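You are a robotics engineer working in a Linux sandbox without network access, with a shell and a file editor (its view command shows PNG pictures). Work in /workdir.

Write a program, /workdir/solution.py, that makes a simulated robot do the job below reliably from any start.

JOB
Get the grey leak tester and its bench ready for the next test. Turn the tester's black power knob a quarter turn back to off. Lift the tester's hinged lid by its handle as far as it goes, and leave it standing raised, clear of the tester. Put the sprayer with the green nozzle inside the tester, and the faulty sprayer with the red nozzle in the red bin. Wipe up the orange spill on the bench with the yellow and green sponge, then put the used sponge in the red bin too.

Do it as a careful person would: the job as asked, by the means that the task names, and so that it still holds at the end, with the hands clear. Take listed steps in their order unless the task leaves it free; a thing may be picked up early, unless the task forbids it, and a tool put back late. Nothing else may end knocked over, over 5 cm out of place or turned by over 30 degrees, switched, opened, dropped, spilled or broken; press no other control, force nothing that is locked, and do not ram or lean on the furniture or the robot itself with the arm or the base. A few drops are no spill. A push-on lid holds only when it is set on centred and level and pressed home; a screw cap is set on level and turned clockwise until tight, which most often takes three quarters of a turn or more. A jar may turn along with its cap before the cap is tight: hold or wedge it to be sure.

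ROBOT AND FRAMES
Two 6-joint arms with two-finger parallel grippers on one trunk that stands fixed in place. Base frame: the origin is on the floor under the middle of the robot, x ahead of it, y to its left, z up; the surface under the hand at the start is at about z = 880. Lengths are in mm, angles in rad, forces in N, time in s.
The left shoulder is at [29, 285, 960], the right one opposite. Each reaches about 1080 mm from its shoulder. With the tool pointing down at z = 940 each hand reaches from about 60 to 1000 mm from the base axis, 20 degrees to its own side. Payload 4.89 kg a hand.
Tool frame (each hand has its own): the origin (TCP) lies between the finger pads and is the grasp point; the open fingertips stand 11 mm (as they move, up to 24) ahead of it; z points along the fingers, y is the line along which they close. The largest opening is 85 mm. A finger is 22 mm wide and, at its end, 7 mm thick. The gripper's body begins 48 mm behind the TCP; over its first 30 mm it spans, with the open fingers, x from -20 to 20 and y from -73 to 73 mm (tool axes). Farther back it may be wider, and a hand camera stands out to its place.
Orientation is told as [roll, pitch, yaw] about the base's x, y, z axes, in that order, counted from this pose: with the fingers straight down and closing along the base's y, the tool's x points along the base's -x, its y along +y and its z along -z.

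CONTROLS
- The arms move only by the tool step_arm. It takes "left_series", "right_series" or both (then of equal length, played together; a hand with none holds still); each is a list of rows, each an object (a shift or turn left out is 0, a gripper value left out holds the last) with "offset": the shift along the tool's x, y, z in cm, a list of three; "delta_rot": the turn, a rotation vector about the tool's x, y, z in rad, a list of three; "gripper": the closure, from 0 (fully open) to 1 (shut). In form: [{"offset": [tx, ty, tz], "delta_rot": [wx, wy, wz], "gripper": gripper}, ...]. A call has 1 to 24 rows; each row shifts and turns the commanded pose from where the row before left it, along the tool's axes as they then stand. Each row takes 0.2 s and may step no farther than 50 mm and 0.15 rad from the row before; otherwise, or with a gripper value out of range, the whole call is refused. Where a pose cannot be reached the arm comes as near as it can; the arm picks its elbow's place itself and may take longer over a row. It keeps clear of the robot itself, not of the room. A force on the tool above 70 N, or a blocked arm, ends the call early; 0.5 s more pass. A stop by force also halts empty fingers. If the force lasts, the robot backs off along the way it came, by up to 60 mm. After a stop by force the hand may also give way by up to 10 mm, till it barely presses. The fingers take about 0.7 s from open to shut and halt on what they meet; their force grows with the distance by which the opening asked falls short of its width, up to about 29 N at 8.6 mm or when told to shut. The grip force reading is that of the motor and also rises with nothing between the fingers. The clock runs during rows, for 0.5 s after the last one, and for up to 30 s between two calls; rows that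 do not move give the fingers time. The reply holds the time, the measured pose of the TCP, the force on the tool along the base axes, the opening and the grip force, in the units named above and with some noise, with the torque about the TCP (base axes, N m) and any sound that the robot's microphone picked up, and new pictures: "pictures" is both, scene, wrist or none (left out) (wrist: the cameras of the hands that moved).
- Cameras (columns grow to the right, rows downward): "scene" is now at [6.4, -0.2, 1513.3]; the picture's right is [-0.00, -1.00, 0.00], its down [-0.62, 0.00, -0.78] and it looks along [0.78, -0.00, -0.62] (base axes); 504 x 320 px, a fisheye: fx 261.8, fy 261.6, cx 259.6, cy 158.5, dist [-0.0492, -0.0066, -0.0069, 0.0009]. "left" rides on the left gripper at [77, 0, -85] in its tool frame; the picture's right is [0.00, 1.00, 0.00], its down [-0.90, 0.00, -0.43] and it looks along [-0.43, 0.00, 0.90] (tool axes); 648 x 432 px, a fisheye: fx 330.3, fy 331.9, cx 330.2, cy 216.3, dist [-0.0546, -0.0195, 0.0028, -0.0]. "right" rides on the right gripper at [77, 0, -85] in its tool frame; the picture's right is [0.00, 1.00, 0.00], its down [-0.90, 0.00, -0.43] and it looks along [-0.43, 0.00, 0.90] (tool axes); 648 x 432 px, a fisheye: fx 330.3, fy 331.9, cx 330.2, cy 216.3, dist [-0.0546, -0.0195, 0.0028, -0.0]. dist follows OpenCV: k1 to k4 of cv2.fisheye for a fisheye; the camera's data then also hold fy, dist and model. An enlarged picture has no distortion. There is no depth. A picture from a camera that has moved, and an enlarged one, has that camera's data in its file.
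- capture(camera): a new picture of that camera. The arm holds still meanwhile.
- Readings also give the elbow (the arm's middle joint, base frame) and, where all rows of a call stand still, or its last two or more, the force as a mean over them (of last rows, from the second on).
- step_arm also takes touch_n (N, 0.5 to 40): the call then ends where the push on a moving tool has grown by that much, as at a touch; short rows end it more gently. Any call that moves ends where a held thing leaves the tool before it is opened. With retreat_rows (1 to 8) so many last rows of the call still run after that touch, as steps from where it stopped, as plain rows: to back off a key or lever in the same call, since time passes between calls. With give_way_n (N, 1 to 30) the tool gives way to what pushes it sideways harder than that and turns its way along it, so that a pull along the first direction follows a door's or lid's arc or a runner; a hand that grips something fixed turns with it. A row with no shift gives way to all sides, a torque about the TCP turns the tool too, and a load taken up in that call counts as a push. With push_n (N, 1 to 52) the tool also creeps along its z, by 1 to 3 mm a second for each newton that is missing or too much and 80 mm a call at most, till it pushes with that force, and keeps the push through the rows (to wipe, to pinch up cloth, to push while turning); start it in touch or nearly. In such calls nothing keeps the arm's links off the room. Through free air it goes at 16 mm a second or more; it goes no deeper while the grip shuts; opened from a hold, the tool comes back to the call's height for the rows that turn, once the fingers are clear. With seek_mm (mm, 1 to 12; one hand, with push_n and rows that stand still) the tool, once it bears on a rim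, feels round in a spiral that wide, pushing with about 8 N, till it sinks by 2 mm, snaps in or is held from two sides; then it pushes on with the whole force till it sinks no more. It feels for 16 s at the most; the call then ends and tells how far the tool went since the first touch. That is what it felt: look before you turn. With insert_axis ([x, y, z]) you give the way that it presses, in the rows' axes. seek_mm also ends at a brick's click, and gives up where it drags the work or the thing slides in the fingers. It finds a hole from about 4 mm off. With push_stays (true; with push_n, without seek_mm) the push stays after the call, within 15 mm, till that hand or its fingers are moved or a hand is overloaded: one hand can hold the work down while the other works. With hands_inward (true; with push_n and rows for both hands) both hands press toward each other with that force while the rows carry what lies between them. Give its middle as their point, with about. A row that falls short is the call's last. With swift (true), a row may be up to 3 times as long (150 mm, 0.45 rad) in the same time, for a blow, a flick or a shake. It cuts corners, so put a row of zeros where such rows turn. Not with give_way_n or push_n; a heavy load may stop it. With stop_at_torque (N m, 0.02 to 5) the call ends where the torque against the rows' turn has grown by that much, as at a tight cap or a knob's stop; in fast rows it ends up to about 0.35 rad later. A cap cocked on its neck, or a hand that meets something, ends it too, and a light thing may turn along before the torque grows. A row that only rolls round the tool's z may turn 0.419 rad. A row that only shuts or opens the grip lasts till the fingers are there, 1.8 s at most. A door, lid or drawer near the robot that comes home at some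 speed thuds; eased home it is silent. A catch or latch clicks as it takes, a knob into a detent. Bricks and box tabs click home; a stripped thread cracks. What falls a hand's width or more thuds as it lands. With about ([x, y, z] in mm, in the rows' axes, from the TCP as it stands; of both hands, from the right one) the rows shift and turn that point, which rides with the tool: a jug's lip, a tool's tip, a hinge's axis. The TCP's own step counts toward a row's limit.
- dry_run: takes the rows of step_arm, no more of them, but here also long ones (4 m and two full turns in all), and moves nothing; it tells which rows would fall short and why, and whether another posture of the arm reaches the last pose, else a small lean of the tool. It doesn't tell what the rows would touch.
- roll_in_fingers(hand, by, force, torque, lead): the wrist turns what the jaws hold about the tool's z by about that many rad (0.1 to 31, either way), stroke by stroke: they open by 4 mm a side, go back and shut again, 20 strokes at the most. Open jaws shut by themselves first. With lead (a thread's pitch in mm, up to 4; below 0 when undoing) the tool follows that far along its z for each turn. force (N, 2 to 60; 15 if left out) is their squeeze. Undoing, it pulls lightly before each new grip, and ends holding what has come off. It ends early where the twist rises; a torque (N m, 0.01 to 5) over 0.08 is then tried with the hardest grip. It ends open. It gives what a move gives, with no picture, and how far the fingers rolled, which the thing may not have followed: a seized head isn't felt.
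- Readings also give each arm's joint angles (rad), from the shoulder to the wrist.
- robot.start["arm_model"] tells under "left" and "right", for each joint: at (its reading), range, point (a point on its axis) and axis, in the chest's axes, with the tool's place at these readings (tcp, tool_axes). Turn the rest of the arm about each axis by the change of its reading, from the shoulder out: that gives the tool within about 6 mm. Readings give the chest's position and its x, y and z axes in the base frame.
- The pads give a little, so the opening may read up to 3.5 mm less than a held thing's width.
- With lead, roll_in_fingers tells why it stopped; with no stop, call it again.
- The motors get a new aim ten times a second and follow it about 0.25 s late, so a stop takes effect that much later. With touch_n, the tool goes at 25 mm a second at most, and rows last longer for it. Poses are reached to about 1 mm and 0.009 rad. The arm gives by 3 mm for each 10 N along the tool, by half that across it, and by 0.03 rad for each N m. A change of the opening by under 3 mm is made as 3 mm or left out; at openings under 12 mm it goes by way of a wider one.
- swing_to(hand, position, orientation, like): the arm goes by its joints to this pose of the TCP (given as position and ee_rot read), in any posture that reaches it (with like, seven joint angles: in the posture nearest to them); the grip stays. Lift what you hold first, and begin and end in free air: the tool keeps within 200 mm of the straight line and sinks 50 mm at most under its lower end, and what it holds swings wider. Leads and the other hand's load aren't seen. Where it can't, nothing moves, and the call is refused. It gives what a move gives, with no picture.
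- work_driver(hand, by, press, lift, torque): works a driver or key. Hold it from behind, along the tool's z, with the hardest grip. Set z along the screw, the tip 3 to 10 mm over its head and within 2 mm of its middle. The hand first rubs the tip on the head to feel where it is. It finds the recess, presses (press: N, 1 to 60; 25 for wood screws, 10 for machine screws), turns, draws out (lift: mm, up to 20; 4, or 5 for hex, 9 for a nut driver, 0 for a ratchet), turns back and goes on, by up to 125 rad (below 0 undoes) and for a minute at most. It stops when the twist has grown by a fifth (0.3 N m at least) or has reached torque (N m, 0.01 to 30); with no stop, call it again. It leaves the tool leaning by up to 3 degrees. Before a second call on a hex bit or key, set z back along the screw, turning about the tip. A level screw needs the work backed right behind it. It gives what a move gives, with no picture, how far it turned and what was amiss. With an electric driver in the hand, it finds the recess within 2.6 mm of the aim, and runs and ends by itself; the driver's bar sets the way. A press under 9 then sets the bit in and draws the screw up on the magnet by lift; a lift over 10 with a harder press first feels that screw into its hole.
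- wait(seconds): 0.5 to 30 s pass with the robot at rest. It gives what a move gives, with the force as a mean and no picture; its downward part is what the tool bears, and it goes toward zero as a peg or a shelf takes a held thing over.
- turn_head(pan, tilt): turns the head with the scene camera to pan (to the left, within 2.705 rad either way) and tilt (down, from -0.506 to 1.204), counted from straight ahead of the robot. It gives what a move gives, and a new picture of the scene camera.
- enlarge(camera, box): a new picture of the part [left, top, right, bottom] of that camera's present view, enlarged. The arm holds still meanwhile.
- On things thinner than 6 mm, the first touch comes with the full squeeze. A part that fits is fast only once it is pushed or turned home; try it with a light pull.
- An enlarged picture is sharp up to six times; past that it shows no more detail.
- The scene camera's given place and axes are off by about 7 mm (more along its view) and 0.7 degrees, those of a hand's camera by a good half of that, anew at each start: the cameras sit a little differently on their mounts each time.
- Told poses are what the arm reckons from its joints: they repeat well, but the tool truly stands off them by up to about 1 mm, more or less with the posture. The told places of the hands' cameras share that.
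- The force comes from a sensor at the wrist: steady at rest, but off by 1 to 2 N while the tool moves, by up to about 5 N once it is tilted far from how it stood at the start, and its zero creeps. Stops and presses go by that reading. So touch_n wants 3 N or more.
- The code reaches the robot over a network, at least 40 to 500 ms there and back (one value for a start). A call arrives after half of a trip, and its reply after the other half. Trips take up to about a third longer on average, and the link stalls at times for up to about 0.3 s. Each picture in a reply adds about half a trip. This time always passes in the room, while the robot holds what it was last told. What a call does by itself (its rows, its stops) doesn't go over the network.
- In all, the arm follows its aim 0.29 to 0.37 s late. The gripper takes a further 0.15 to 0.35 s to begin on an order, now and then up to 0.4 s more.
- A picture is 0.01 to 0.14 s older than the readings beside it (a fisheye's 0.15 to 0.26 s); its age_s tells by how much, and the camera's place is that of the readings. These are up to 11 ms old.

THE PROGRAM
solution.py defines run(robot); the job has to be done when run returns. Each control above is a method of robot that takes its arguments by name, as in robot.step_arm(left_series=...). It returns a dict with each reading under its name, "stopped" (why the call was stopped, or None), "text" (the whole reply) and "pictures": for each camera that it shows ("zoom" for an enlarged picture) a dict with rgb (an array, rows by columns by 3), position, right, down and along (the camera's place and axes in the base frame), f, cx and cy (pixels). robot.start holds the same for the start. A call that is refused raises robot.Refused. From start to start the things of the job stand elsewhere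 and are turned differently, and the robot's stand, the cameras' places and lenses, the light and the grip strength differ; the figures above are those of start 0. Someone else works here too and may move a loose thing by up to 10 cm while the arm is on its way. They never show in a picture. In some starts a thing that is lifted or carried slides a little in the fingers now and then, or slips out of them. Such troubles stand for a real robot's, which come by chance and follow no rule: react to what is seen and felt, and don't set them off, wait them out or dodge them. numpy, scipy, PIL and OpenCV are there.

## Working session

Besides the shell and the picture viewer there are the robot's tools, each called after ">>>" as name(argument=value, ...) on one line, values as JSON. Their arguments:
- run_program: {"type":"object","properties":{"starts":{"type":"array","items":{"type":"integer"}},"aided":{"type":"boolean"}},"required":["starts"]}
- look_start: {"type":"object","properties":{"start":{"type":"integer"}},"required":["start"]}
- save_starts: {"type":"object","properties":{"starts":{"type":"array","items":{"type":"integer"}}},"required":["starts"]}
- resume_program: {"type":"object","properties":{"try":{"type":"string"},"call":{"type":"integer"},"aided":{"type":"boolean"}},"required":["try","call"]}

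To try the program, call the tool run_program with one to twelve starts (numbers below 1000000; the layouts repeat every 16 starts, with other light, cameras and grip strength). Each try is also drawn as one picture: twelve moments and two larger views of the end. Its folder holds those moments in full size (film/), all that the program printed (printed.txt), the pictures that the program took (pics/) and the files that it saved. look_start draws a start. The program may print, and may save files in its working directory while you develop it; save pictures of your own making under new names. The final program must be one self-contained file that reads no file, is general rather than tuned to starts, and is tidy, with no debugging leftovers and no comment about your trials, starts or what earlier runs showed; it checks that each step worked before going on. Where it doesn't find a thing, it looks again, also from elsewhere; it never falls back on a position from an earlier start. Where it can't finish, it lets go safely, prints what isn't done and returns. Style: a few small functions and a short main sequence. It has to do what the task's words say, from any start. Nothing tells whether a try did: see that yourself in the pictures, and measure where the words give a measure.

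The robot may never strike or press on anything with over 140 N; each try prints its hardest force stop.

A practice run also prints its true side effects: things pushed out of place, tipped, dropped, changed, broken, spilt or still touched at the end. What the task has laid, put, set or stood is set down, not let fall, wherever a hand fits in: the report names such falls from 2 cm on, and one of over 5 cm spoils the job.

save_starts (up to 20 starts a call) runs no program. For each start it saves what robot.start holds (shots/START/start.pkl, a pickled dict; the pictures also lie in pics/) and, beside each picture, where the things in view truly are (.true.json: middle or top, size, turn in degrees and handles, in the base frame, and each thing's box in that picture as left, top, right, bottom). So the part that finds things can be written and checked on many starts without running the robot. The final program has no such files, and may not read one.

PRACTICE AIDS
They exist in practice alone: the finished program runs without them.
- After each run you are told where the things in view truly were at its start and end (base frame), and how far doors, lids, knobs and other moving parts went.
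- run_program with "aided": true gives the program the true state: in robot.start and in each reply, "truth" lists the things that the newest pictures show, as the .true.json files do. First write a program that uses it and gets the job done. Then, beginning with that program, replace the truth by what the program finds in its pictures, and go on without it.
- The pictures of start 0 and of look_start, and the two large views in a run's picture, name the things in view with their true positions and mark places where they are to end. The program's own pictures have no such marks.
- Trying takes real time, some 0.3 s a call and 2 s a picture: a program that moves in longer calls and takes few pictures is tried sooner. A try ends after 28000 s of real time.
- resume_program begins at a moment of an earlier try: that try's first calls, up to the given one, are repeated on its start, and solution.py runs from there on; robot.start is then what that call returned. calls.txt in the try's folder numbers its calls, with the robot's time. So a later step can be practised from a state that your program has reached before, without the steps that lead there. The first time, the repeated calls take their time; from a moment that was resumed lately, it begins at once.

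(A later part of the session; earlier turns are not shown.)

```bash
cd /workdir && ls && wc -l src/*.py solution.py && cat src/b_vision.py
```

```text
b.sh
base.py
bed.py
e1.py
e2.py
e3.py
e4.py
ev.py
final.py
fit.py
fit2.py
kin.py
mk.sh
off.py
pics
runs
shots
show_truth.py
solution.py
src
src_bak_1516
start0
summ.py
survey.py
t_bin.py
t_cal.py
t_cal2.py
t_cling.py
t_det.py
t_false.py
t_fit.py
t_lean.py
t_mod.py
t_mod2.py
t_sp.py
t_spill.py
t_test.py
tile.py
v
vis.py
x1.py
x2.py
  291 src/a_core.py
  161 src/b_vision.py
  423 src/c_steps.py
    7 src/dbg.py
    4 src/nodbg.py
    5 src/say.py
   17 src/x2.py
   45 src/x3.py
  857 solution.py
 1810 total


class TopView:
    """A picture laid flat onto a level plane and sorted by colour."""

    def __init__(self, picture, middle, half, cell):
        self.eye, self.cell = picture['position'], cell
        self.corner = np.asarray(middle, float) - [half, half, 0]
        steps = np.arange(int(2 * half / cell)) * cell
        self.points = self.corner + np.stack([*np.meshgrid(steps, steps), np.zeros((len(steps),) * 2)], -1)
        pixels = project(picture, self.points).astype(np.float32)
        rgb = cv2.GaussianBlur(picture['rgb'].astype(np.float32), (0, 0), 0.7) / bench_colour(picture['rgb'])
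        rgb = cv2.remap(rgb, pixels[..., 0], pixels[..., 1], cv2.INTER_LINEAR)
        hue, saturation, value = cv2.split(cv2.cvtColor(rgb, cv2.COLOR_RGB2HSV))

        def tint(low, high, least):
            return ((hue - low) % 360 < high - low) & (saturation > least) & (value > 0.13)

        self.masks = {'red': tint(-22, 14, 0.36), 'orange': tint(16, 41, 0.22), 'green': tint(90, 168, 0.28),
                      'yellow': tint(42, 75, 0.35), 'sponge': tint(42, 168, 0.28), 'blue': tint(205, 250, 0.42)}
        coloured = np.any(list(self.masks.values()), 0)
        self.masks['pale'] = tint(200, 285, 0.05) & ~coloured & (value > 0.55)
        self.masks['black'] = (value < 0.36) & (value > 0) & ~coloured
        self.open, self.least_shown = (value > 0) & ~self.masks['black'], 0.85

    def blobs(self, colour, least, most=np.inf):
        """The points of each patch of a colour whose area lies in a range, largest first."""
        mask = self.masks[colour].astype(np.uint8)
        mask = cv2.morphologyEx(mask, cv2.MORPH_CLOSE, np.ones((int(4 / self.cell) | 1,) * 2))
        _, labels, stats, _ = cv2.connectedComponentsWithStats(mask)
        areas = stats[1:, cv2.CC_STAT_AREA] * self.cell ** 2
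        return [self.points[labels == 1 + index] for index in np.argsort(-areas) if least < areas[index] < most]

    def flatten(self, points):
        """Where points appear on the plane."""
        rays = points - self.eye
        return self.eye + rays * ((self.corner[2] - self.eye[2]) / rays[:, 2:])

    def overlap(self, parts, place):
        """How well the outlines of convex coloured parts match the picture, from 0 to 1."""
        scores = []
        for colour, solids in parts.items():
            outlines = [(self.flatten(place.carry(solid)) - self.corner)[:, :2] / self.cell for solid in solids]
            outlines = [cv2.convexHull(np.int32(16 * outline)) for outline in outlines]
            zones = np.zeros(self.open.shape, np.uint8)
            cv2.polylines(zones, outlines, True, 2, int(14 / self.cell), shift=4)
            for outline in outlines:
                cv2.fillConvexPoly(zones, outline, 1, shift=4)
            _, inside, around = np.bincount(zones[self.masks[colour]], minlength=3)
            whole = np.count_nonzero(zones == 1)
            seen = np.count_nonzero((zones == 1) & (self.open | self.masks[colour]))
            scores.append(2 * inside / (max(seen, self.least_shown * whole) + inside + around + 1))
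        return float(np.mean(scores))


def hull(points):
    """The convex outline of points on a level plane."""
    return cv2.convexHull(np.float32(points[:, :2]))


def bench_colour(rgb):
    """The colour of the light grey bench top, which fills much of every picture."""
    pixels = rgb[::4, ::4].reshape(-1, 3).astype(np.float32)
    pixels = pixels[pixels.min(1) > 0.7 * pixels.max(1)]
    level = pixels.sum(1)
    low, high = np.percentile(level, [55, 90])
    return np.median(pixels[(level >= low) & (level <= high)], 0)


# A thing is known by its convex parts, listed by colour. The first colour is searched for in patches
# with an area in `patch`. `period` is the turn after which the thing looks the same, and `hallmark`
# a colour that has to show somewhere on it.
Thing = namedtuple('Thing', 'name parts patch radius period sides least_match hallmark', defaults=[None])


def sprayer(colour):
    """A sprayer on its side, from the middle of its collar: x to the top of the head, y to the nozzle."""
    nozzle = prism([(53, 33), (50, 22), (35, 23), (33, 27), (34, 33), (38, 37.5), (46, 36)], 8.5, 17)
    trigger = [prism([(30, 21.5), (25, 16), (11, 23), (16, 27)], 5, 16),
               prism([(11, 23), (16, 27), (-2, 37), (2, 43)], 5, 16)]
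    head = prism([(54, 17), (53, -30), (50, -35), (44, -38), (30, -37), (14, -30), (13, -14), (18, 7), (35, 20)], 3, 24)
    collar = np.array([turn(Z, -12) @ [x, y, z] + 2 * X for y, z in disc(16, 0, 12.5) for x in (-8, 8)])
    neck = prism([(13, -13), (19, 6), (10, 8), (6, -12)], 8, 20)
    return Thing(f'sprayer with the {colour} nozzle', {colour: [nozzle, *trigger], 'pale': [head, collar, neck]},
                 (120, 2200), 75, 360, (1, -1), 0.74)


# The tester's frame has its origin on the bench under the blue button, with x toward the hinge.
KNOB_PARTS = [prism(disc(19), 51, 56), prism(rounded(47, 12, 1), 56, 77)]
KNOB_AT, CHAMBER_AT, HINGE_AT = np.array([[0, 75, 0], [160, -40, 52], [277, -40, 234]])
HANDLE, LID_STOP = np.array([-210, 0, 35]), 100
TESTER = Thing('tester', {'blue': [prism(disc(14), 51, 61)], 'green': [prism(disc(7.5, -4, -100), 51, 57)],
                          'black': [part + KNOB_AT for part in KNOB_PARTS]}, (300, 1800), 140, 360, (1,), 0.55)
KNOB = Thing('power knob', {'black': KNOB_PARTS}, (700, 4000), 50, 180, (1,), 0.7)
GREEN_SPRAYER, RED_SPRAYER = sprayer('green'), sprayer('red')
BIN = Thing('red bin', {'red': [np.vstack([prism(rounded(240, 150, 22), 77, 80), prism(rounded(228, 134, 18), 1, 3)])]},
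            (12000, 120000), 190, 180, (1,), 0.8)
SPONGE = Thing('sponge', {'sponge': [prism(rounded(90, 60, 7), 1, 30)]}, (3000, 14000), 90, 180, (1,), 0.92, 'yellow')


def refine(view, thing, place):
    """Pattern search for the best match near a place."""
    match = view.overlap(thing.parts, place)
    pivot = np.vstack([solid.mean(0) for solids in thing.parts.values() for solid in solids]).mean(0) * [1, 1, 0]
    step = 8 * view.cell
    while step > 0.3 * view.cell:
        trials = []
        for way in (step, -step):
            turned = place._replace(yaw=place.yaw + way * 120 / thing.radius)
            x, y, _ = turned.point + place.carry(pivot) - turned.carry(pivot)
            trials += [place._replace(x=place.x + way), place._replace(y=place.y + way), turned._replace(x=x, y=y)]
        best = max((view.overlap(thing.parts, trial), trial) for trial in trials)
        if best[0] > match:
            match, place = best
        else:
            step /= 2
    return match, place


def matches(picture, thing, middle, half):
    """Likely places of a thing that rests at the height of `middle`, within `half` of it, best first."""
    colour, solids = next(iter(thing.parts.items()))
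    key = np.vstack([solid.mean(0) for solid in solids]).mean(0)
    found = []
    for blob in TopView(picture, middle + key * Z, half, max(1, half / 330)).blobs(colour, *thing.patch)[:8]:
        x, y, _ = centre = blob.mean(0)
        view = TopView(picture, centre, 1.2 * thing.radius, thing.radius / 110)
        if thing.hallmark and not any(norm(mark.mean(0) - centre) < 65 for mark in view.blobs(thing.hallmark, 60)):
            continue
        trials = [Place(0, 0, 0, yaw, side) for yaw in range(-90, thing.period - 90, 10) for side in thing.sides]
        trials = [Place(*([x, y, middle[2]] - trial.carry(key * [1, 1, 0])), *trial[3:]) for trial in trials]
        match, place = refine(view, thing, max(trials, key=lambda trial: view.overlap(thing.parts, trial)))
        found.append((match, place._replace(yaw=wrap(place.yaw, thing.period))))
    found.sort(reverse=True)
    debug('match', thing.name, half, [round(m, 2) for m, _ in found], found and np.round(found[0][1], 1).tolist())
    return found


def examine(hand, thing, point):
    """The place of a thing near a point, from an enlarged picture, or None."""
    half = 1.5 * thing.radius
    found = matches(hand.look(point, half), thing, point, half)
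    return found[0][1] if found and found[0][0] > thing.least_match else None


def lookouts(hand):
    """Yields pictures of the bench from one viewpoint after another."""
    for x, y in (340, 200), (440, -60), (480, 420), (540, 120):
        hand.travel(np.array([x, y * hand.sign, LOOKOUT]), upright(0))
        yield hand.look()


def find(hand, thing):
    """Searches the bench for a thing."""
    for picture in lookouts(hand):
        guesses = [guess for _, guess in matches(picture, thing, np.array([650, -50, BENCH]), 650)]
        for guess in [guess for guess in guesses if norm(guess.point - hand.shoulder) < 1100][:5]:
            place = examine(hand, thing, guess.point)
            if place:
                return place
    raise Failed(f'the {thing.name} was not found')
```

```bash
cd /workdir && cat src/a_core.py && cat off.py bed.py ev.py
```

```text
"""Gets the leak tester and its bench ready for the next test.

Lengths are in mm, angles in degrees, forces in N, all in the robot's base frame.
"""
from collections import namedtuple
from contextlib import suppress

import cv2
import numpy as np
from scipy.optimize import least_squares
from scipy.spatial.transform import Rotation

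BENCH = 880.0
OVER_BENCH, OVER_TESTER, LOOKOUT = 1030.0, 1200.0, 1320.0
TRIES = 5
X, Y, Z = np.eye(3)
DOWN = np.diag([-1.0, 1.0, -1.0])


class Failed(Exception):
    """A step could not be done."""


class Slipped(Exception):
    """The held thing left the fingers."""


# ---------------------------------------------------------------- geometry

def turn(axis, degrees):
    return Rotation.from_rotvec(np.radians(degrees) * np.asarray(axis)).as_matrix()


def wrap(degrees, period=360):
    return (degrees + period / 2) % period - period / 2


def bearing(vector):
    return np.degrees(np.arctan2(vector[1], vector[0]))


def norm(vector):
    return float(np.linalg.norm(vector))


def at_height(point, z):
    return np.array([point[0], point[1], z], float)


def upright(yaw):
    """Tool axes with the fingers straight down."""
    return turn(Z, yaw) @ DOWN


def leaning(axes, direction, degrees):
    """Tool axes tilted so that the fingertips swing toward a compass direction."""
    return turn(turn(Z, direction) @ Y, -degrees) @ axes


def prism(outline, low, high):
    return np.array([[x, y, z] for x, y in outline for z in (low, high)], float)


def rounded(length, width, radius, x=0.0, y=0.0):
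    """Outline of a rectangle with round corners."""
    angles = np.radians(np.arange(7.5, 360, 15))
    circle = np.c_[np.cos(angles), np.sin(angles)]
    return np.sign(circle) * (np.array([length, width]) / 2 - radius) + radius * circle + [x, y]


def disc(radius, x=0.0, y=0.0):
    return rounded(2 * radius, 2 * radius, radius, x, y)


class Place(namedtuple('Place', 'x y z yaw side', defaults=[1])):
    """Where a thing lies. `side` is -1 for a thing that lies on its other side."""

    @property
    def point(self):
        return np.array(self[:3], float)

    def carry(self, points):
        """From the thing's own frame to the base frame."""
        return (np.asarray(points, float) * [1, self.side, 1]) @ turn(Z, self.yaw).T + self.point

    def offset(self, x, y, z=0, yaw=0):
        return Place(*self.carry([x, y, z]), self.yaw + yaw, self.side)

    def gap(self, points, length, width):
        """How far points lie outside a rectangle round this place, seen from above."""
        local = (np.asarray(points) - self.point) @ turn(Z, self.yaw)
        return np.max(np.abs(local[..., :2]) - [length / 2, width / 2], -1)

    def same_as(self, other, period):
        return norm(self.point - other.point) < 6 and abs(wrap(self.yaw - other.yaw, period)) < 6


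# ---------------------------------------------------------------- arms

class Hand:
    """One arm with its gripper and camera. Keeps track of the commanded pose."""

    def __init__(self, robot, side):
        self.robot, self.side, self.reply = robot, side, robot.start
        self.sign = 1 if side == 'left' else -1
        self.shoulder = np.add(robot.start['chest position'], robot.start['arm_model'][side]['point'][0])
        self.position, self.axes = self.measured()
        self.camera_shift = np.zeros(3)
        self.first_view = self.look(), self.position, self.axes
        self.chamber = None
        self.taken_from = None

    def read(self, name):
        return np.array(self.reply[f'{self.side}_{name}'], float)

    def measured(self):
        return self.read('position'), Rotation.from_euler('xyz', self.read('ee_rot')).as_matrix() @ DOWN

    def heading(self, point):
        """Direction of the arm's plane when the wrist is over this point."""
        arm = point[:2] - self.shoulder[:2]
        return bearing(arm) + self.sign * np.degrees(np.arcsin(min(1, 127 / norm(arm))))

    def twist(self, position, axes):
        """How far the wrist's roll is from the middle of its range in this pose."""
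        return abs(self._unwound(position, axes)[6] - self.heading(position))

    def reaches(self, position, axes):
        """Whether the elbow is still bent a little in this pose."""
        wrist = position - 242 * axes[:, 2]
        across = turn(Z, self.heading(wrist)) @ Y
        link = np.cross(across, axes[:, 2])
        arm = wrist + 100 * link / norm(link) - self.shoulder
        return norm(arm - across * (arm @ across)) < 806

    def within_reach(self, position, axes):
        """The pose, with the fingers leaning outward as far as the arm needs to get there."""
        leans = (leaning(axes, bearing(position - self.shoulder), lean) for lean in np.arange(0, 60, 0.5))
        return position, next((lean for lean in leans if self.reaches(position, lean)), axes)

    def _unwound(self, position, axes):
        """A pose as position, lean and a yaw that lies within the wrist's range."""
        lean = np.cross(-Z, axes[:, 2])
        lean *= np.degrees(np.arccos(np.clip(-axes[2, 2], -1, 1))) / max(norm(lean), 1e-9)
        heading = self.heading(position)
        yaw = heading + wrap(bearing(-(turn(lean, -1) @ axes)[:, 0]) - heading)
        return np.r_[position, lean, yaw]

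    def _divided(self, poses, step, swing):
        """The way from the commanded pose through the poses, in short steps."""
        corners = [self._unwound(*pose) for pose in [(self.position, self.axes), *poses]]
        for start, end in zip(corners, corners[1:]):
            way = end - start
            count = int(max(norm(way[:3]) / step, (norm(way[3:6]) + abs(way[6])) / swing) - 1e-3) + 1
            for pose in np.linspace(start, end, count + 1)[1:]:
                yield pose[:3], turn(pose[3:6], 1) @ upright(pose[6])

    def _play(self, rows, **options):
        self.reply = self.robot.step_arm(**{f'{self.side}_series': rows}, **options)
        if self.reply['stopped']:
            self.position, self.axes = self.measured()
            if 'left the tool' in self.reply['stopped']:
                debug('SLIPPED', self.side, self.position, self.reply['time'])
                raise Slipped('the held thing left the fingers')
        return self.reply['stopped']

    def move(self, *poses, step=40, swing=8, **options):
        """Goes through (position, axes) poses. Returns why it stopped short, or None."""
        way = [self.within_reach(*pose) for pose in self._divided(poses, step, swing)]
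        way = list(self._divided(way, step, swing))
        for first in range(0, len(way), 24):
            rows = []
            for position, axes in way[first:first + 24]:
                rows.append({'offset': (self.axes.T @ (position - self.position) / 10).tolist(),
                             'delta_rot': Rotation.from_matrix(self.axes.T @ axes).as_rotvec().tolist()})
                self.position, self.axes = position, axes
            if self._play(rows, **options):
                return self.reply['stopped']
            if norm(self.read('position') - self.position) > 14:
                debug('SHORT', self.side, self.position, self.read('position'), self.reply['text'][:300])
                self.position, self.axes = self.measured()
                return 'it fell short'
        return None

    def go(self, *poses, **options):
        """A move through free air, which has to arrive."""
        stopped = self.move(*poses, **options)
        if stopped:
            raise Failed(f'the {self.side} arm did not get through ({stopped})')

    def travel(self, position, axes, load=()):
        """Goes up, across and gently down to a pose, over the tester if the hand or its `load` would meet it."""
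        outline = np.vstack([prism(disc(75), -60, 0), [100, 0, -100], *load])
        height = OVER_BENCH
        for point, way in self._divided([(position, axes)], 20, 5):
            if self.chamber and self.chamber.gap(point + outline @ way.T, 240, 310).min() < 15:
                height = OVER_TESTER
        if norm((position - self.position)[:2]) < 25 and np.trace(self.axes.T @ axes) > 2.8:
            height = BENCH
        self.go((at_height(self.position, max(height, self.position[2])), self.axes),
                (at_height(position, max(height, position[2])), axes))
        if position[2] < height:
            self.go((position, axes), touch_n=15)

    def park(self):
        """Folds the arm up and back, out of the other arm's way."""
        self.travel(np.array([460, 360 * self.sign, 1580]), leaning(upright(0), 10 * self.sign, 80))

    def grip(self, opening):
        """Drives the fingers to an opening and returns the one they reach."""
        self._play([{'gripper': 1 - opening / 85}] * 4)
        return float(self.read('grip_width'))

    def holds(self, least):
        """Whether the fingers press on something at least this wide."""
        return self.read('grip_width') > least and self.read('finger_force') > 4

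    def look(self, point=None, radius=0):
        """A picture from rest: the whole view, or enlarged round a point."""
        self.reply = self.robot.wait(seconds=0.5)
        self.position, self.axes = self.measured()
        if point is None:
            picture = self.robot.capture(camera=self.side)['pictures'][self.side]
        else:
            picture = self.robot.enlarge(camera=self.side, box=self._box(point, radius))['pictures']['zoom']
        return dict(picture, position=picture['position'] + self.axes @ self.camera_shift)

    def _box(self, point, radius):
        """The part of the camera's present view that shows the surroundings of a point."""
        camera, position, axes = self.first_view
        point = position + axes @ self.axes.T @ (point - self.position)
        rows, columns = camera['rgb'].shape[:2]
        half = min(camera['f'] * np.arctan(radius / norm(point - camera['position'])), rows / 2 - 1)
        middle = np.clip(project(camera, point), half, [columns - 1 - half, rows - 1 - half])
        return [int(value) for value in np.r_[middle - half, middle + half]]

    def calibrate(self, tester):
        """Corrects the camera's told place by where it sees the open fingertips against the bright bench."""
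        backdrops = []
        for x, y in (-215, -290), (-170, -350), (-195, -410), (-150, -250), (-215, -200), (-130, -320):
            self.travel(tester.carry([x, y, OVER_BENCH - BENCH]), upright(0))
            backdrops.append(self.look()['rgb'].max(2))
            shift, misfit = self._shift_from(np.max(backdrops, 0))
            debug('calibrate', self.side, shift.round(2), round(misfit, 2))
            if len(backdrops) >= 3 and misfit < 2.5 and norm(shift) < 30:
                self.camera_shift = shift
                return
        raise Failed(f'the {self.side} camera does not show its fingertips')

    def _shift_from(self, brightness):
        """The shift of the camera that explains the fingertips' edges best, and the pixels that it leaves over."""
        camera, position, axes = self.first_view
        corners = np.array([[11, -46, 11], [11, 46, 11], [-11, -42.6, 11], [-11, 42.6, 11]])
        tips = project(camera, position + corners[:2] @ axes.T)
        seen = np.transpose([fingertip_edges(brightness, *tip) for tip in zip(tips, (1, -1))]).ravel()

        def misfit(shift):
            pixels = project(camera, position + (corners - shift) @ axes.T)
            return np.r_[np.r_[pixels[:2, 1], pixels[2:, 0]] - seen, 0.05 * shift]

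        fit = least_squares(misfit, np.zeros(3))
        return fit.x, np.abs(fit.fun).max()


# ---------------------------------------------------------------- vision

def project(picture, points):
    """Pixels at which a camera sees points."""
    offsets = np.asarray(points, float) - picture['position']
    x, y, z = (offsets @ picture[name] for name in ('right', 'down', 'along'))
    if picture.get('model') == 'fisheye':
        radius = np.hypot(x, y) + 1e-9
        angle = np.arctan2(radius, z)
        scale = angle * np.polyval([*picture['dist'][::-1], 1], angle ** 2) / radius
    else:
        scale = 1 / np.maximum(z, 1e-3)
    return np.stack([picture['cx'] + picture['f'] * x * scale,
                     picture['cy'] + picture.get('fy', picture['f']) * y * scale], -1)


def fingertip_edges(brightness, tip, inward):
    """Top row and innermost column of the dark fingertip near the pixel `tip`."""
    zoom, left, top = 4, int(tip[0]) - 45 + 5 * inward, int(tip[1]) - 35
    window = brightness[top:top + 105, left:left + 90].astype(np.float32)
    window = cv2.resize(cv2.GaussianBlur(window, (0, 0), 0.7), None, fx=zoom, fy=zoom, interpolation=cv2.INTER_CUBIC)
    dark = window < np.percentile(window, [15, 80]).mean() + 10
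    _, labels, stats, _ = cv2.connectedComponentsWithStats(dark.astype(np.uint8))
    rows, columns = np.nonzero(labels == 1 + np.argmax(stats[1:, cv2.CC_STAT_AREA]))
    columns = columns[rows < rows.min() + 50 * zoom]
    inner = columns.max() + 1 if inward > 0 else columns.min()
    return top + rows.min() / zoom - 0.5, left + inner / zoom - 0.5
import json, cv2, numpy as np
G = {}
exec(''.join(open(f'/workdir/src/{n}.py').read() for n in ('a_core', 'nodbg', 'b_vision', 'c_steps')), G)
globals().update({k: v for k, v in G.items() if not k.startswith('__')})
def load(f):
    d = json.load(open(f[:-4] + '.json'))
    for k in ('position', 'right', 'down', 'along', 'dist'):
        if k in d: d[k] = np.array(d[k], float)
    d['rgb'] = cv2.imread(f)[..., ::-1].copy()
    return d
"""Offline test bed: labels the saved pictures by role."""
import glob, json, os, pickle, numpy as np
from off import *
T=[(598,335,706,-399),(648,385,465,-360),(498,385,504,-344),(698,335,720,-178),(648,335,611,-496),(598,385,654,-51),(598,335,505,-357),(648,335,592,-443),(698,335,532,-420),(698,335,675,-314),(598,335,555,-348),(698,385,676,-265),(648,285,765,-441),(598,385,686,-322),(598,285,642,-489),(648,335,675,-207)]
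def truth(n):
    t=T[n%16]
    return dict(tester=(t[0],t[1]-75),knob=t[:2],green=(t[0]-141.5,t[1]-331.5),red=(t[0]-193,t[1]-65),bin=(t[0]+237,t[1]-486),sponge=t[2:],spill=(t[0]-118,t[1]-558),chamber=(t[0]+160,t[1]-115))
def items(pattern):
    out=[]
    for d in sorted(glob.glob(pattern)):
        tr=truth(int(d.split('start')[1])); arm='left'; stage=0
        for f in sorted(glob.glob(d+'/pics/*.png')):
            b=os.path.basename(f)
            if b<'005' : continue
            j=json.load(open(f[:-4]+'.json')); pos=np.array(j['position'])
            if 'zoom' in b:
                p=load(f); h,w=p['rgb'].shape[:2]
                ray=np.array(p['along'])+p['right']*(w/2-p['cx'])/p['f']+p['down']*(h/2-p['cy'])/p['f']
                c=pos+ray*(880-pos[2])/ray[2]
                names=['tester','knob','green'] if arm=='left' else ['bin','red','sponge','spill']
                k=min(names,key=lambda k:norm(c[:2]-tr[k]))
                if norm(c[:2]-tr[k])<(45 if k!='bin' else 120): out.append((f,'zoom',k,tr))
            else:
                arm=b[4:-4]
                if abs(pos[2]-1405)<25: out.append((f,'look',arm,tr))
                elif arm=='right' and norm(pos[:2]-tr['bin'])<170: out.append((f,'bin',int(pos[2]),tr))
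    return out
def augment(p,level,cast=None):
    """Rescales so that the bench has this green level and this cast."""
    rgb=p['rgb'].astype(np.float32); px=rgb[::4,::4].reshape(-1,3); px=px[px.min(1)>0.7*px.max(1)]; l=px.sum(1); lo,hi=np.percentile(l,[55,90]); c=np.median(px[(l>=lo)&(l<=hi)],0)
    gain=np.array([cast[0],1,cast[1]])*level/c if cast else level/c[1]
    return dict(p,rgb=np.clip(rgb*gain+0.5,0,255).astype(np.uint8))
if __name__=='__main__':
    from collections import Counter
    it=items('runs/035_*')+items('runs/040_*')
    print(Counter((a[1],a[2] if a[1]!='bin' else a[2]//20*20) for a in it))
import sys
from bed import *
from multiprocessing import Pool
from collections import defaultdict
cv2.setNumThreads(1)
TH=dict(tester=TESTER,knob=KNOB,green=GREEN_SPRAYER,red=RED_SPRAYER,bin=BIN,sponge=SPONGE)
COLD,WARM=(0.93,1.03),(1.1,0.87)
def one(item):
    f,role,k,tr=item; p0=load(f); res=[]
    natural=(p0['rgb'].max(2)>252).mean()<0.08
    if role=='zoom':
        augs=[None]+([(238,COLD),(252,COLD),(245,WARM),(262,WARM)] if natural else []); base=None
        for a in augs:
            p=augment(p0,*a) if a else p0; m=np.array([*tr[k],880.])
            if k=='spill':
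                b=[b for b in TopView(p,m,140,1).blobs('orange',10) if norm(b.mean(0)-m)<80]
                area=cv2.contourArea(hull(np.vstack(b))) if b else 0
                if a is None: base=area
                res.append(('spill ratio' if base>3000 else 'left over',a,area/base if base>3000 else area,f)); continue
            r=matches(p,TH[k],m,1.5*TH[k].radius)
            if a is None:
                if not r or r[0][0]<TH[k].least_match-0.1: res.append((k+' zoom',a,r[0][0] if r else 0,f)); break
                base=r[0][1]
            res.append((k+' zoom',a,r[0][0] if r else 0,f))
            if a and r: res.append((k+' shift',a,-norm(r[0][1].point-base.point),f))
    elif role=='look':
        for a in [None]+([(255,COLD),(295,COLD),(295,WARM)] if natural else []):
            p=augment(p0,*a) if a else p0
            for name in (['tester','green'] if k=='left' else ['bin','red','sponge']):
                r=[g for _,g in matches(p,TH[name],np.array([650,-50,BENCH]),650) if norm(g.point[:2]-[29,285 if k=='left' else -285])<1100]
                rank=next((i for i,g in enumerate(r) if norm(g.point[:2]-tr[name])<70),9)
                if a is None and rank==9: tr=dict(tr,**{name+'gone':1})
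                if name+'gone' not in tr: res.append((name+' rank',a,-rank,f))
            if k=='right':
                o=spill_outlines(p); hit=[i for i,h in enumerate(o) if norm(h.mean((0,1))-tr['spill'])<50]
                res.append(('spill rank',a,-hit[0] if hit else -9,f))
                if hit: res.append(('spill area',a,cv2.contourArea(o[hit[0]])/6300,f))
    else:
        box=Place(*tr['bin'],880,0)
        for a in [None]+([(235,COLD),(260,COLD),(260,WARM)] if natural else []):
            p=augment(p0,*a) if a else p0
            class H: look=staticmethod(lambda:p)
            G['find']=lambda *a: None
            got=[]; G['debug']=lambda *a: got.append(a)
            bin_below(H,box); res.append(('bin below',a,got[0][1],f))
            if k>1135:
                for c in ('pale','sponge'):
                    s=shows_in(H,c,box.offset(0,0,80),226,131)
                    if a is None: tr=dict(tr,**{c+'seen':s})
                    if a: res.append((c+' same',a,float(s==tr[c+'seen']),f))
    return res
if 'spill_outlines' not in G:
    def spill_outlines(p): return [h for h in sorted(map(hull,TopView(p,[650,-50,BENCH],650,2).blobs('orange',300)),key=cv2.contourArea,reverse=True)]
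if __name__=='__main__':
    it=[i for pat in sys.argv[2:] for i in items(pat) if i[1] in sys.argv[1]]
    R=defaultdict(lambda: defaultdict(list))
    for res in Pool(2).imap_unordered(one,it):
        for name,a,v,f in res: R[name][a].append((v,f))
    for name in sorted(R):
        print(name.ljust(13),end='')
        for a in sorted(R[name],key=lambda a:(a[1],a[0]) if a else ((0,),0)):
            v=np.sort([x[0] for x in R[name][a]]); lab='nat' if a is None else f"{a[0]}{'c' if a[1]==COLD else 'w'}"
            print(f" | {lab}: {v[0]:.2f} {v[len(v)//10]:.2f} {np.median(v):.2f}"+(f' {v[-1]:.2f}' if name in('left over','spill ratio','spill area') else ''),end='')
        print()
    pickle.dump({k:dict(v) for k,v in R.items()},open('/tmp/ev.pkl','wb'))
```

```bash
cd /workdir && cat src/c_steps.py
```

```text
# ---------------------------------------------------------------- the tester

def find_tester(hand):
    """Finds the tester, then measures it from close by."""
    tester = find(hand, TESTER)
    hand.chamber = tester.offset(*CHAMBER_AT)
    hand.calibrate(tester)
    for _ in range(TRIES):
        over_panel(hand, tester)
        seen = examine(hand, TESTER, tester.point)
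        if seen:
            return seen
        tester = find(hand, TESTER)
    raise Failed('the tester could not be measured')


def over_panel(hand, tester):
    """Brings the hand's camera over the tester's controls."""
    hand.travel(tester.carry([-22, 0, 180]), upright(tester.yaw))


def knob_is_off(hand, tester):
    """Whether the knob's blade lies along the panel."""
    over_panel(hand, tester)
    hand.grip(85)
    knob = examine(hand, KNOB, tester.carry(KNOB_AT))
    return knob is not None and abs(wrap(knob.yaw - tester.yaw - 90, 180)) < 12


def switch_off(hand, tester):
    """Turns the knob back to its stop, with the hand leaning away from the chamber's wall."""
    axes = leaning(upright(tester.yaw), tester.yaw, 25)
    grasp = tester.carry(KNOB_AT + 74 * Z) - 16 * axes[:, 2]
    clear = grasp - 70 * axes[:, 2]
    for _ in range(TRIES):
        hand.travel(clear, axes)
        hand.grip(34)
        if not hand.move((grasp, axes), step=8, touch_n=8) and 8 < hand.grip(0) < 16:
            hand.move((grasp, axes @ turn(Z, -86)), swing=4)
            hand.move((grasp, axes @ turn(Z, -96)), swing=1.7, stop_at_torque=0.3)
            debug('knob', hand.reply['text'][-200:].split('\n')[-2:], hand.read('wrist_force'))
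        hand.grip(26)
        hand.go((clear, hand.axes), step=20)
        if knob_is_off(hand, tester):
            return
    raise Failed('the knob did not turn to off')


def lid_pose(tester, angle, point, pitch, ahead):
    """The pose that brings a point `ahead` of the TCP to a point of the lid, with the fingers `pitch` below level."""
    axes = leaning(upright(tester.yaw + 90), tester.yaw, 90 - pitch)
    return tester.carry(HINGE_AT + turn(Y, angle) @ point) - ahead * axes[:, 2], axes


def lift_by_handle(hand, tester):
    """Swings the lid up by its handle as far as the arm reaches. Returns the lid's angle."""
    def on_handle(angle, gap=0):
        return lid_pose(tester, angle, HANDLE, max(45, angle - 10), 15 + gap)

    hand.travel(*on_handle(0, 70))
    hand.grip(34)
    angle = 0
    if not hand.move(on_handle(0), step=8, touch_n=8) and 8 < hand.grip(0) < 16:
        arc = [angle for angle in range(2, LID_STOP, 2) if all(hand.reaches(*on_handle(angle, gap)) for gap in (0, 65))]
        hand.go(*map(on_handle, arc), step=10)
        debug('lid', arc[-1], hand.read('wrist_force'), hand.read('grip_width'))
        angle = arc[-1] if hand.holds(8) else 0
    hand.grip(24)
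    hand.go((hand.position - 65 * hand.axes[:, 2], hand.axes), step=15)
    return angle


def ease_to_stop(hand, tester, angle):
    """Eases the raised lid on to its stop with a fingertip behind the handle. Returns whether it got there."""
    def on_face(angle):
        return lid_pose(tester, angle, [-205, 0, -10], 10, 24)

    position, axes = on_face(angle - 8)
    back = turn(Z, tester.yaw) @ -X
    hand.go((hand.position + 60 * back, hand.axes))
    hand.grip(0)
    hand.go((position + 70 * back + 30 * Z, axes), (position, axes))
    hand.move(*map(on_face, range(angle - 6, LID_STOP - 3, 2)), step=8, touch_n=14)
    debug('push', hand.read('wrist_force'), hand.reply['stopped'])
    stopped = hand.move(on_face(LID_STOP + 6), step=3, touch_n=8)
    miss = norm(hand.position - on_face(LID_STOP)[0])
    debug('stop', miss, hand.read('wrist_force'), hand.reply['stopped'])
    hand.go((hand.position + 170 * back, axes))
    hand.grip(85)
    return bool(stopped) and miss < 12


def raise_lid(hand, tester):
    """Lifts the lid by its handle. The handle then leaves the arm's reach, so a fingertip does the last part."""
    for _ in range(TRIES):
        angle = lift_by_handle(hand, tester)
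        if angle and ease_to_stop(hand, tester, angle):
            return
    raise Failed('the lid did not come up to its stop')


# ---------------------------------------------------------------- taking and putting

# The pose in which the fingers take a thing and the one in which they come down round it, their opening
# before and while they grip, and how far the thing is squashed by the time its landing is felt.
Grasp = namedtuple('Grasp', 'position axes entry opening squeeze give')
NUDGES = [(0, 0), (0, 0), (-3, 0), (0, -2), (0, 2), (3, 0), (-3, -2), (-3, 2), (-6, 0), (0, 0)]
SPRAYER_OUTLINE = np.array([[54, -41, 0], [54, 38, 0], [-82, 144, 0], [-50, 60, 0]])


def fingertips_at(hand, point, axes, opening):
    """A pose within reach with the lower fingertip at the height of a point between them."""
    _, axes = hand.within_reach(point + 75 * Z, axes)
    ahead = 24 - 13 * (opening / 85) ** 2.5
    return point - ahead * axes[:, 2] + Z * (np.abs(axes[2, :2]) @ [11, opening / 2 + 7]), axes


def collar_grasp(hand, place):
    """Takes a sprayer across its collar, clear of the trigger, with the camera over its head if the wrist allows."""
    point, yaw = place.carry([-8.5, 1.8, 2]), place.yaw - 12 * place.side
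    axes = upright(yaw + 180) if hand.twist(point, upright(yaw + 180)) < 140 else upright(yaw)
    pose = fingertips_at(hand, point, axes, 30)
    return Grasp(*pose, pose, 36, 0, 0)


def sponge_grasp(hand, place, box):
    """Takes the sponge deep across its width. Close to the bin the hand leans in, then slides the sponge clear."""
    point = place.carry([0, 0, 3])
    axes = min(upright(place.yaw), upright(place.yaw + 180), key=lambda axes: hand.twist(point, axes))
    lacking = 5 - box.gap(point + prism(rounded(28, 138, 1), 0, 0) @ axes.T, 240, 150).min()
    if lacking <= 0:
        pose = fingertips_at(hand, point, axes, 38)
        return Grasp(*pose, pose, 74, 38, 4)
    away = axes[:, 1] * np.sign(axes[:, 1] @ (point - box.point))
    entry = fingertips_at(hand, point, leaning(axes, bearing(-away), min(1.1 * lacking, 18)), 74)
    return Grasp(*fingertips_at(hand, point + 1.5 * lacking * away, axes, 38), entry, 74, 38, 4)


def take(hand, thing, grasp_of):
    """Finds a thing, follows it if it is moved, and lifts it. Returns where it lay and the grasp."""
    hand.grip(85)
    place = find(hand, thing)
    for nudge in NUDGES:
        grasp = grasp_of(place)
        hand.travel(grasp.position + 55 * Z, grasp.axes)
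        expected, place = place, examine(hand, thing, place.point)
        if place and place.same_as(expected, thing.period):
            grasp = grasp_of(place.offset(*nudge))
            if close_on(hand, grasp):
                return place, grasp
        place = place or find(hand, thing)
    raise Failed(f'the {thing.name} could not be taken')


def close_on(hand, grasp):
    """Comes down, grips and rises again. Returns whether the thing came along."""
    position, axes = grasp.entry
    hand.go((position + 50 * Z, axes))
    hand.grip(grasp.opening)
    hand.move(grasp.entry, grasp[:2], step=4, swing=2, touch_n=6)
    debug('down', (hand.position - grasp.position).round(1), hand.reply['stopped'])
    if norm(hand.position - grasp.position) < 5:
        hand.grip(grasp.squeeze)
        debug('grip', hand.read('grip_width'), hand.read('finger_force'), hand.reply['time'])
        if not hand.holds(26):
            hand.grip(grasp.opening)
    hand.taken_from = grasp
    hand.go((hand.position + 50 * Z, hand.axes), step=15)
    if not hand.holds(26):
        hand.grip(85)
    return hand.holds(26)


def set_down(hand, position, axes, slack):
    """Lowers the held thing by feel and lets go. If it lands over `slack` too high, keeps it and returns False."""
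    above = hand.position, axes
    for _ in range(2):
        if hand.position[2] > position[2] + 4:
            hand.move((position - 12 * Z, axes), step=4, touch_n=4)
            debug('lower', (hand.position - position).round(1), hand.read('wrist_force'), hand.read('ft_torque'), hand.read('grip_width'))
    rests = hand.position[2] < position[2] + slack
    if rests:
        hand.go((hand.position + hand.taken_from.give * Z, axes), step=4)
        hand.grip(hand.taken_from.opening + 1)
    hand.go(above, step=15)
    return rests


def put_back(hand, load=()):
    """Sets the held thing down where it was taken."""
    position, axes = hand.taken_from[:2]
    hand.travel(position + 60 * Z, axes, load)
    set_down(hand, position, axes, 60)


def shows_in(hand, colour, rim, length, width):
    """Whether the hand's camera sees a patch of this colour through the opening of the bin or chamber below."""
    blobs = TopView(hand.look(), rim.point, 170, 1).blobs(colour, 50, 20000)
    debug('shows', colour, [(int(rim.gap(blob.mean(0), length, width)), len(blob)) for blob in blobs])
    return any(rim.gap(blob.mean(0), length, width) < 0 for blob in blobs)


def moved_with(grasp, place, target):
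    """The hand's pose once the thing that it took at `place` lies at `target`."""
    rotation = turn(Z, target.yaw - place.yaw)
    return target.point + rotation @ (grasp.position - place.point), rotation @ grasp.axes


def load_of(grasp, place):
    """A held sprayer's outline in the tool's frame."""
    return (place.carry(SPRAYER_OUTLINE) - grasp.position) @ grasp.axes


def sprayer_into_tester(hand):
    """Lays the green sprayer along the chamber, whichever way round suits the wrist."""
    def pose_in(way):
        target = chamber.offset(8 * way, -48 * way * place.side, 0, 90 - 90 * way - 33 * place.side)
        return moved_with(grasp, place, target)

    chamber = hand.chamber
    for _ in range(TRIES):
        with suppress(Slipped):
            place, grasp = take(hand, GREEN_SPRAYER, lambda place: collar_grasp(hand, place))
            position, axes = min(pose_in(1), pose_in(-1), key=lambda pose: hand.twist(*pose))
            hand.travel(position + 90 * Z, axes, load_of(grasp, place))
            if not set_down(hand, position, axes, 18):
                put_back(hand, load_of(grasp, place))
                continue
        hand.travel(at_height(chamber.carry(-20 * X), OVER_TESTER), upright(chamber.yaw))
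        if shows_in(hand, 'green', chamber.offset(0, 0, 170), 200, 280):
            return
    raise Failed('the green sprayer did not get into the tester')


def bin_below(hand, box):
    """Measures the bin from above, past what the hand holds; searches for it if it is no longer near `box`."""
    view = TopView(hand.look(), box.point + 60 * Z, 230, 1.7)
    view.open, view.least_shown = view.open & ~view.masks['pale'] & ~view.masks['sponge'], 0.6
    match, seen = refine(view, BIN, box)
    debug('bin below', round(match, 2), np.round(seen, 1))
    return seen if match > 0.86 else find(hand, BIN)


def facing_away(hand, box):
    """The bin's place with its x toward the end that is farther from the arm."""
    heading = hand.heading(box.point)
    return box._replace(yaw=heading + wrap(box.yaw - heading, 180))


def hover_over_bin(hand, box, pose_in, load=()):
    """Brings the hand above its pose in the bin, following the bin if it is moved. Returns the bin's place."""
    for _ in range(TRIES):
        position, axes = pose_in(facing_away(hand, box))
        hand.travel(at_height(position, OVER_BENCH), axes, load)
        expected, box = box, bin_below(hand, box)
        if box.same_as(expected, 180):
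            break
    return facing_away(hand, box)


def sprayer_into_bin(hand, box):
    """Lays the red sprayer corner to corner in the bin, head first. Returns the bin's place."""
    def pose_in(box):
        position, axes = moved_with(grasp, place, box.offset(-54, -4 * place.side, 3, -102 * place.side))
        return position + 8 * Z, leaning(axes, box.yaw, 10)

    for _ in range(TRIES):
        with suppress(Slipped):
            place, grasp = take(hand, RED_SPRAYER, lambda place: collar_grasp(hand, place))
            load = load_of(grasp, place)
            hand.travel(at_height(box.point - 320 * X, OVER_BENCH), grasp.axes, load)
            box = hover_over_bin(hand, box, pose_in, load)
            if not set_down(hand, *pose_in(box), 18):
                put_back(hand, load)
                continue
        box = look_into_bin(hand, box)
        if shows_in(hand, 'pale', box.offset(0, 0, 80), 226, 131):
            return box
    raise Failed('the red sprayer did not get into the bin')


def look_into_bin(hand, box):
    """Brings the open hand over the bin. Returns the bin's place."""
    hand.travel(at_height(box.carry([-30, 0, 0]), 1080), upright(90))
    hand.grip(85)
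    return facing_away(hand, bin_below(hand, box))


# ---------------------------------------------------------------- the spill

def find_spill(hand):
    """The points of a large orange patch that lies flat on the bench, and so keeps its outline from two viewpoints."""
    for picture in lookouts(hand):
        outlines = map(hull, TopView(picture, [650, -50, BENCH], 650, 2).blobs('orange', 300))
        for outline in sorted(outlines, key=cv2.contourArea, reverse=True)[:2]:
            area = cv2.contourArea(outline)
            spill = spill_within(hand, outline) if 3000 < area < 40000 else []
            if len(spill):
                shared, _ = cv2.intersectConvexConvex(outline, hull(spill))
                debug('flat', area, cv2.contourArea(hull(spill)), shared)
                if shared > 0.7 * max(area, cv2.contourArea(hull(spill))):
                    return spill
    raise Failed('the spill was not found')


def spill_within(hand, outline):
    """The orange points in and next to an outline on the bench, seen from above."""
    middle = at_height(outline.mean((0, 1)), BENCH)
    hand.travel(at_height(middle + 35 * X, 1200), upright(0))
    blobs = TopView(hand.look(middle, 150), middle, 140, 1).blobs('orange', 10)
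    debug('spill', [(len(blob), blob.mean(0).round()) for blob in blobs])
    blobs = [blob for blob in blobs if cv2.pointPolygonTest(outline, blob.mean(0)[:2].tolist(), True) > -20]
    return np.vstack([np.empty((0, 3)), *blobs])


def wipe_over(hand, spill):
    """Presses the sponge on the bench beside the spill and draws it to and fro across it, lane by lane."""
    (near, right, _), (far, left, _) = spill.min(0), spill.max(0)
    reach = max(0, (far - near) / 2 - 25)
    lanes = (near + far) / 2 + np.linspace(-reach, reach, 2 + int(reach / 25))
    ends, axes = (left + 45, right - 45), upright(0)
    start = np.array([lanes.mean(), ends[0], BENCH + 20])
    hand.travel(start + 30 * Z, axes)
    hand.move((start, axes), step=2, touch_n=6)
    debug('press', hand.position, hand.read('wrist_force'))
    strokes = [np.array([x, y, hand.position[2]]) for x in [lanes.mean(), *lanes] for y in (*ends, ends[0])]
    hand.go(*[(point, axes) for point in strokes], step=12)
    debug('wiped', hand.position, hand.read('wrist_force'))


def wipe_spill(hand, box):
    """Wipes with the sponge until nothing orange is left of the spill."""
    spill = find_spill(hand)
    outline = hull(spill)
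    for _ in range(2 * TRIES):
        with suppress(Slipped):
            if not hand.holds(26):
                take(hand, SPONGE, lambda place: sponge_grasp(hand, place, box))
            wipe_over(hand, spill)
            spill = spill_within(hand, outline)
        if not len(spill):
            return
    raise Failed('some of the spill is left')


def sponge_clings(hand):
    """Whether the sponge has come up with the open fingers, and so looks too large for one that lies in the bin."""
    blobs = TopView(hand.look(), at_height(hand.position, BENCH + 33), 150, 1.5).blobs('sponge', 2000)
    debug('clings', [round(cv2.contourArea(hull(blob))) for blob in blobs])
    return any(cv2.contourArea(hull(blob)) > 8000 for blob in blobs)


def sponge_into_bin(hand, box):
    """Sets the sponge down in the far half of the bin, beside the sprayer's tube."""
    def pose_in(box):
        return box.carry([32, -8, 32]), upright(box.yaw + 90)

    for tries_left in reversed(range(TRIES)):
        with suppress(Slipped):
            if not hand.holds(26):
                take(hand, SPONGE, lambda place: sponge_grasp(hand, place, box))
            box = hover_over_bin(hand, box, pose_in)
            position, axes = pose_in(box)
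            if hand.move((position + 52 * Z, axes), step=5, touch_n=4) or not set_down(hand, position, axes, 40):
                put_back(hand)
                continue
            if tries_left and sponge_clings(hand):
                hand.move((position + 4 * Z, axes), step=4, touch_n=4)
                hand.grip(hand.taken_from.squeeze)
                continue
        box = look_into_bin(hand, box)
        if shows_in(hand, 'sponge', box.offset(0, 0, 80), 226, 131):
            return
    raise Failed('the sponge did not get into the bin')


# ---------------------------------------------------------------- the job

STEPS = ('switching the tester off', 'raising the lid', 'putting the green sprayer in the tester',
         'putting the red sprayer in the bin', 'wiping up the spill', 'putting the sponge in the bin')


def do_steps(left, right):
    """Works through the job and yields after each of the STEPS."""
    right.park()
    tester = find_tester(left)
    left.chamber = right.chamber = tester.offset(*CHAMBER_AT)
    yield switch_off(left, tester)
    yield raise_lid(left, tester)
    yield sprayer_into_tester(left)
    left.park()
    right.calibrate(tester)
    box = sprayer_into_bin(right, find(right, BIN))
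    yield
    yield wipe_spill(right, box)
    yield sponge_into_bin(right, box)


def withdraw(hand):
    """Sets down what the hand carries, lets go of anything else and parks it."""
    with suppress(Failed, Slipped, hand.robot.Refused):
        if hand.taken_from and hand.holds(26):
            put_back(hand)
        elif hand.holds(8):
            hand.grip(26)
            hand.move((hand.position - 65 * hand.axes[:, 2], hand.axes), step=15)
    with suppress(Failed, Slipped, hand.robot.Refused):
        hand.park()


def run(robot):
    """Does the job, or says what is left of it, and leaves both hands clear."""
    hands = Hand(robot, 'left'), Hand(robot, 'right')
    undone = list(STEPS)
    try:
        for _ in do_steps(*hands):
            undone.pop(0)
    except (Failed, Slipped, robot.Refused) as trouble:
        print(f'Stopped: {trouble}. Not done: {", ".join(undone)}.')
    for hand in hands:
        withdraw(hand)
```

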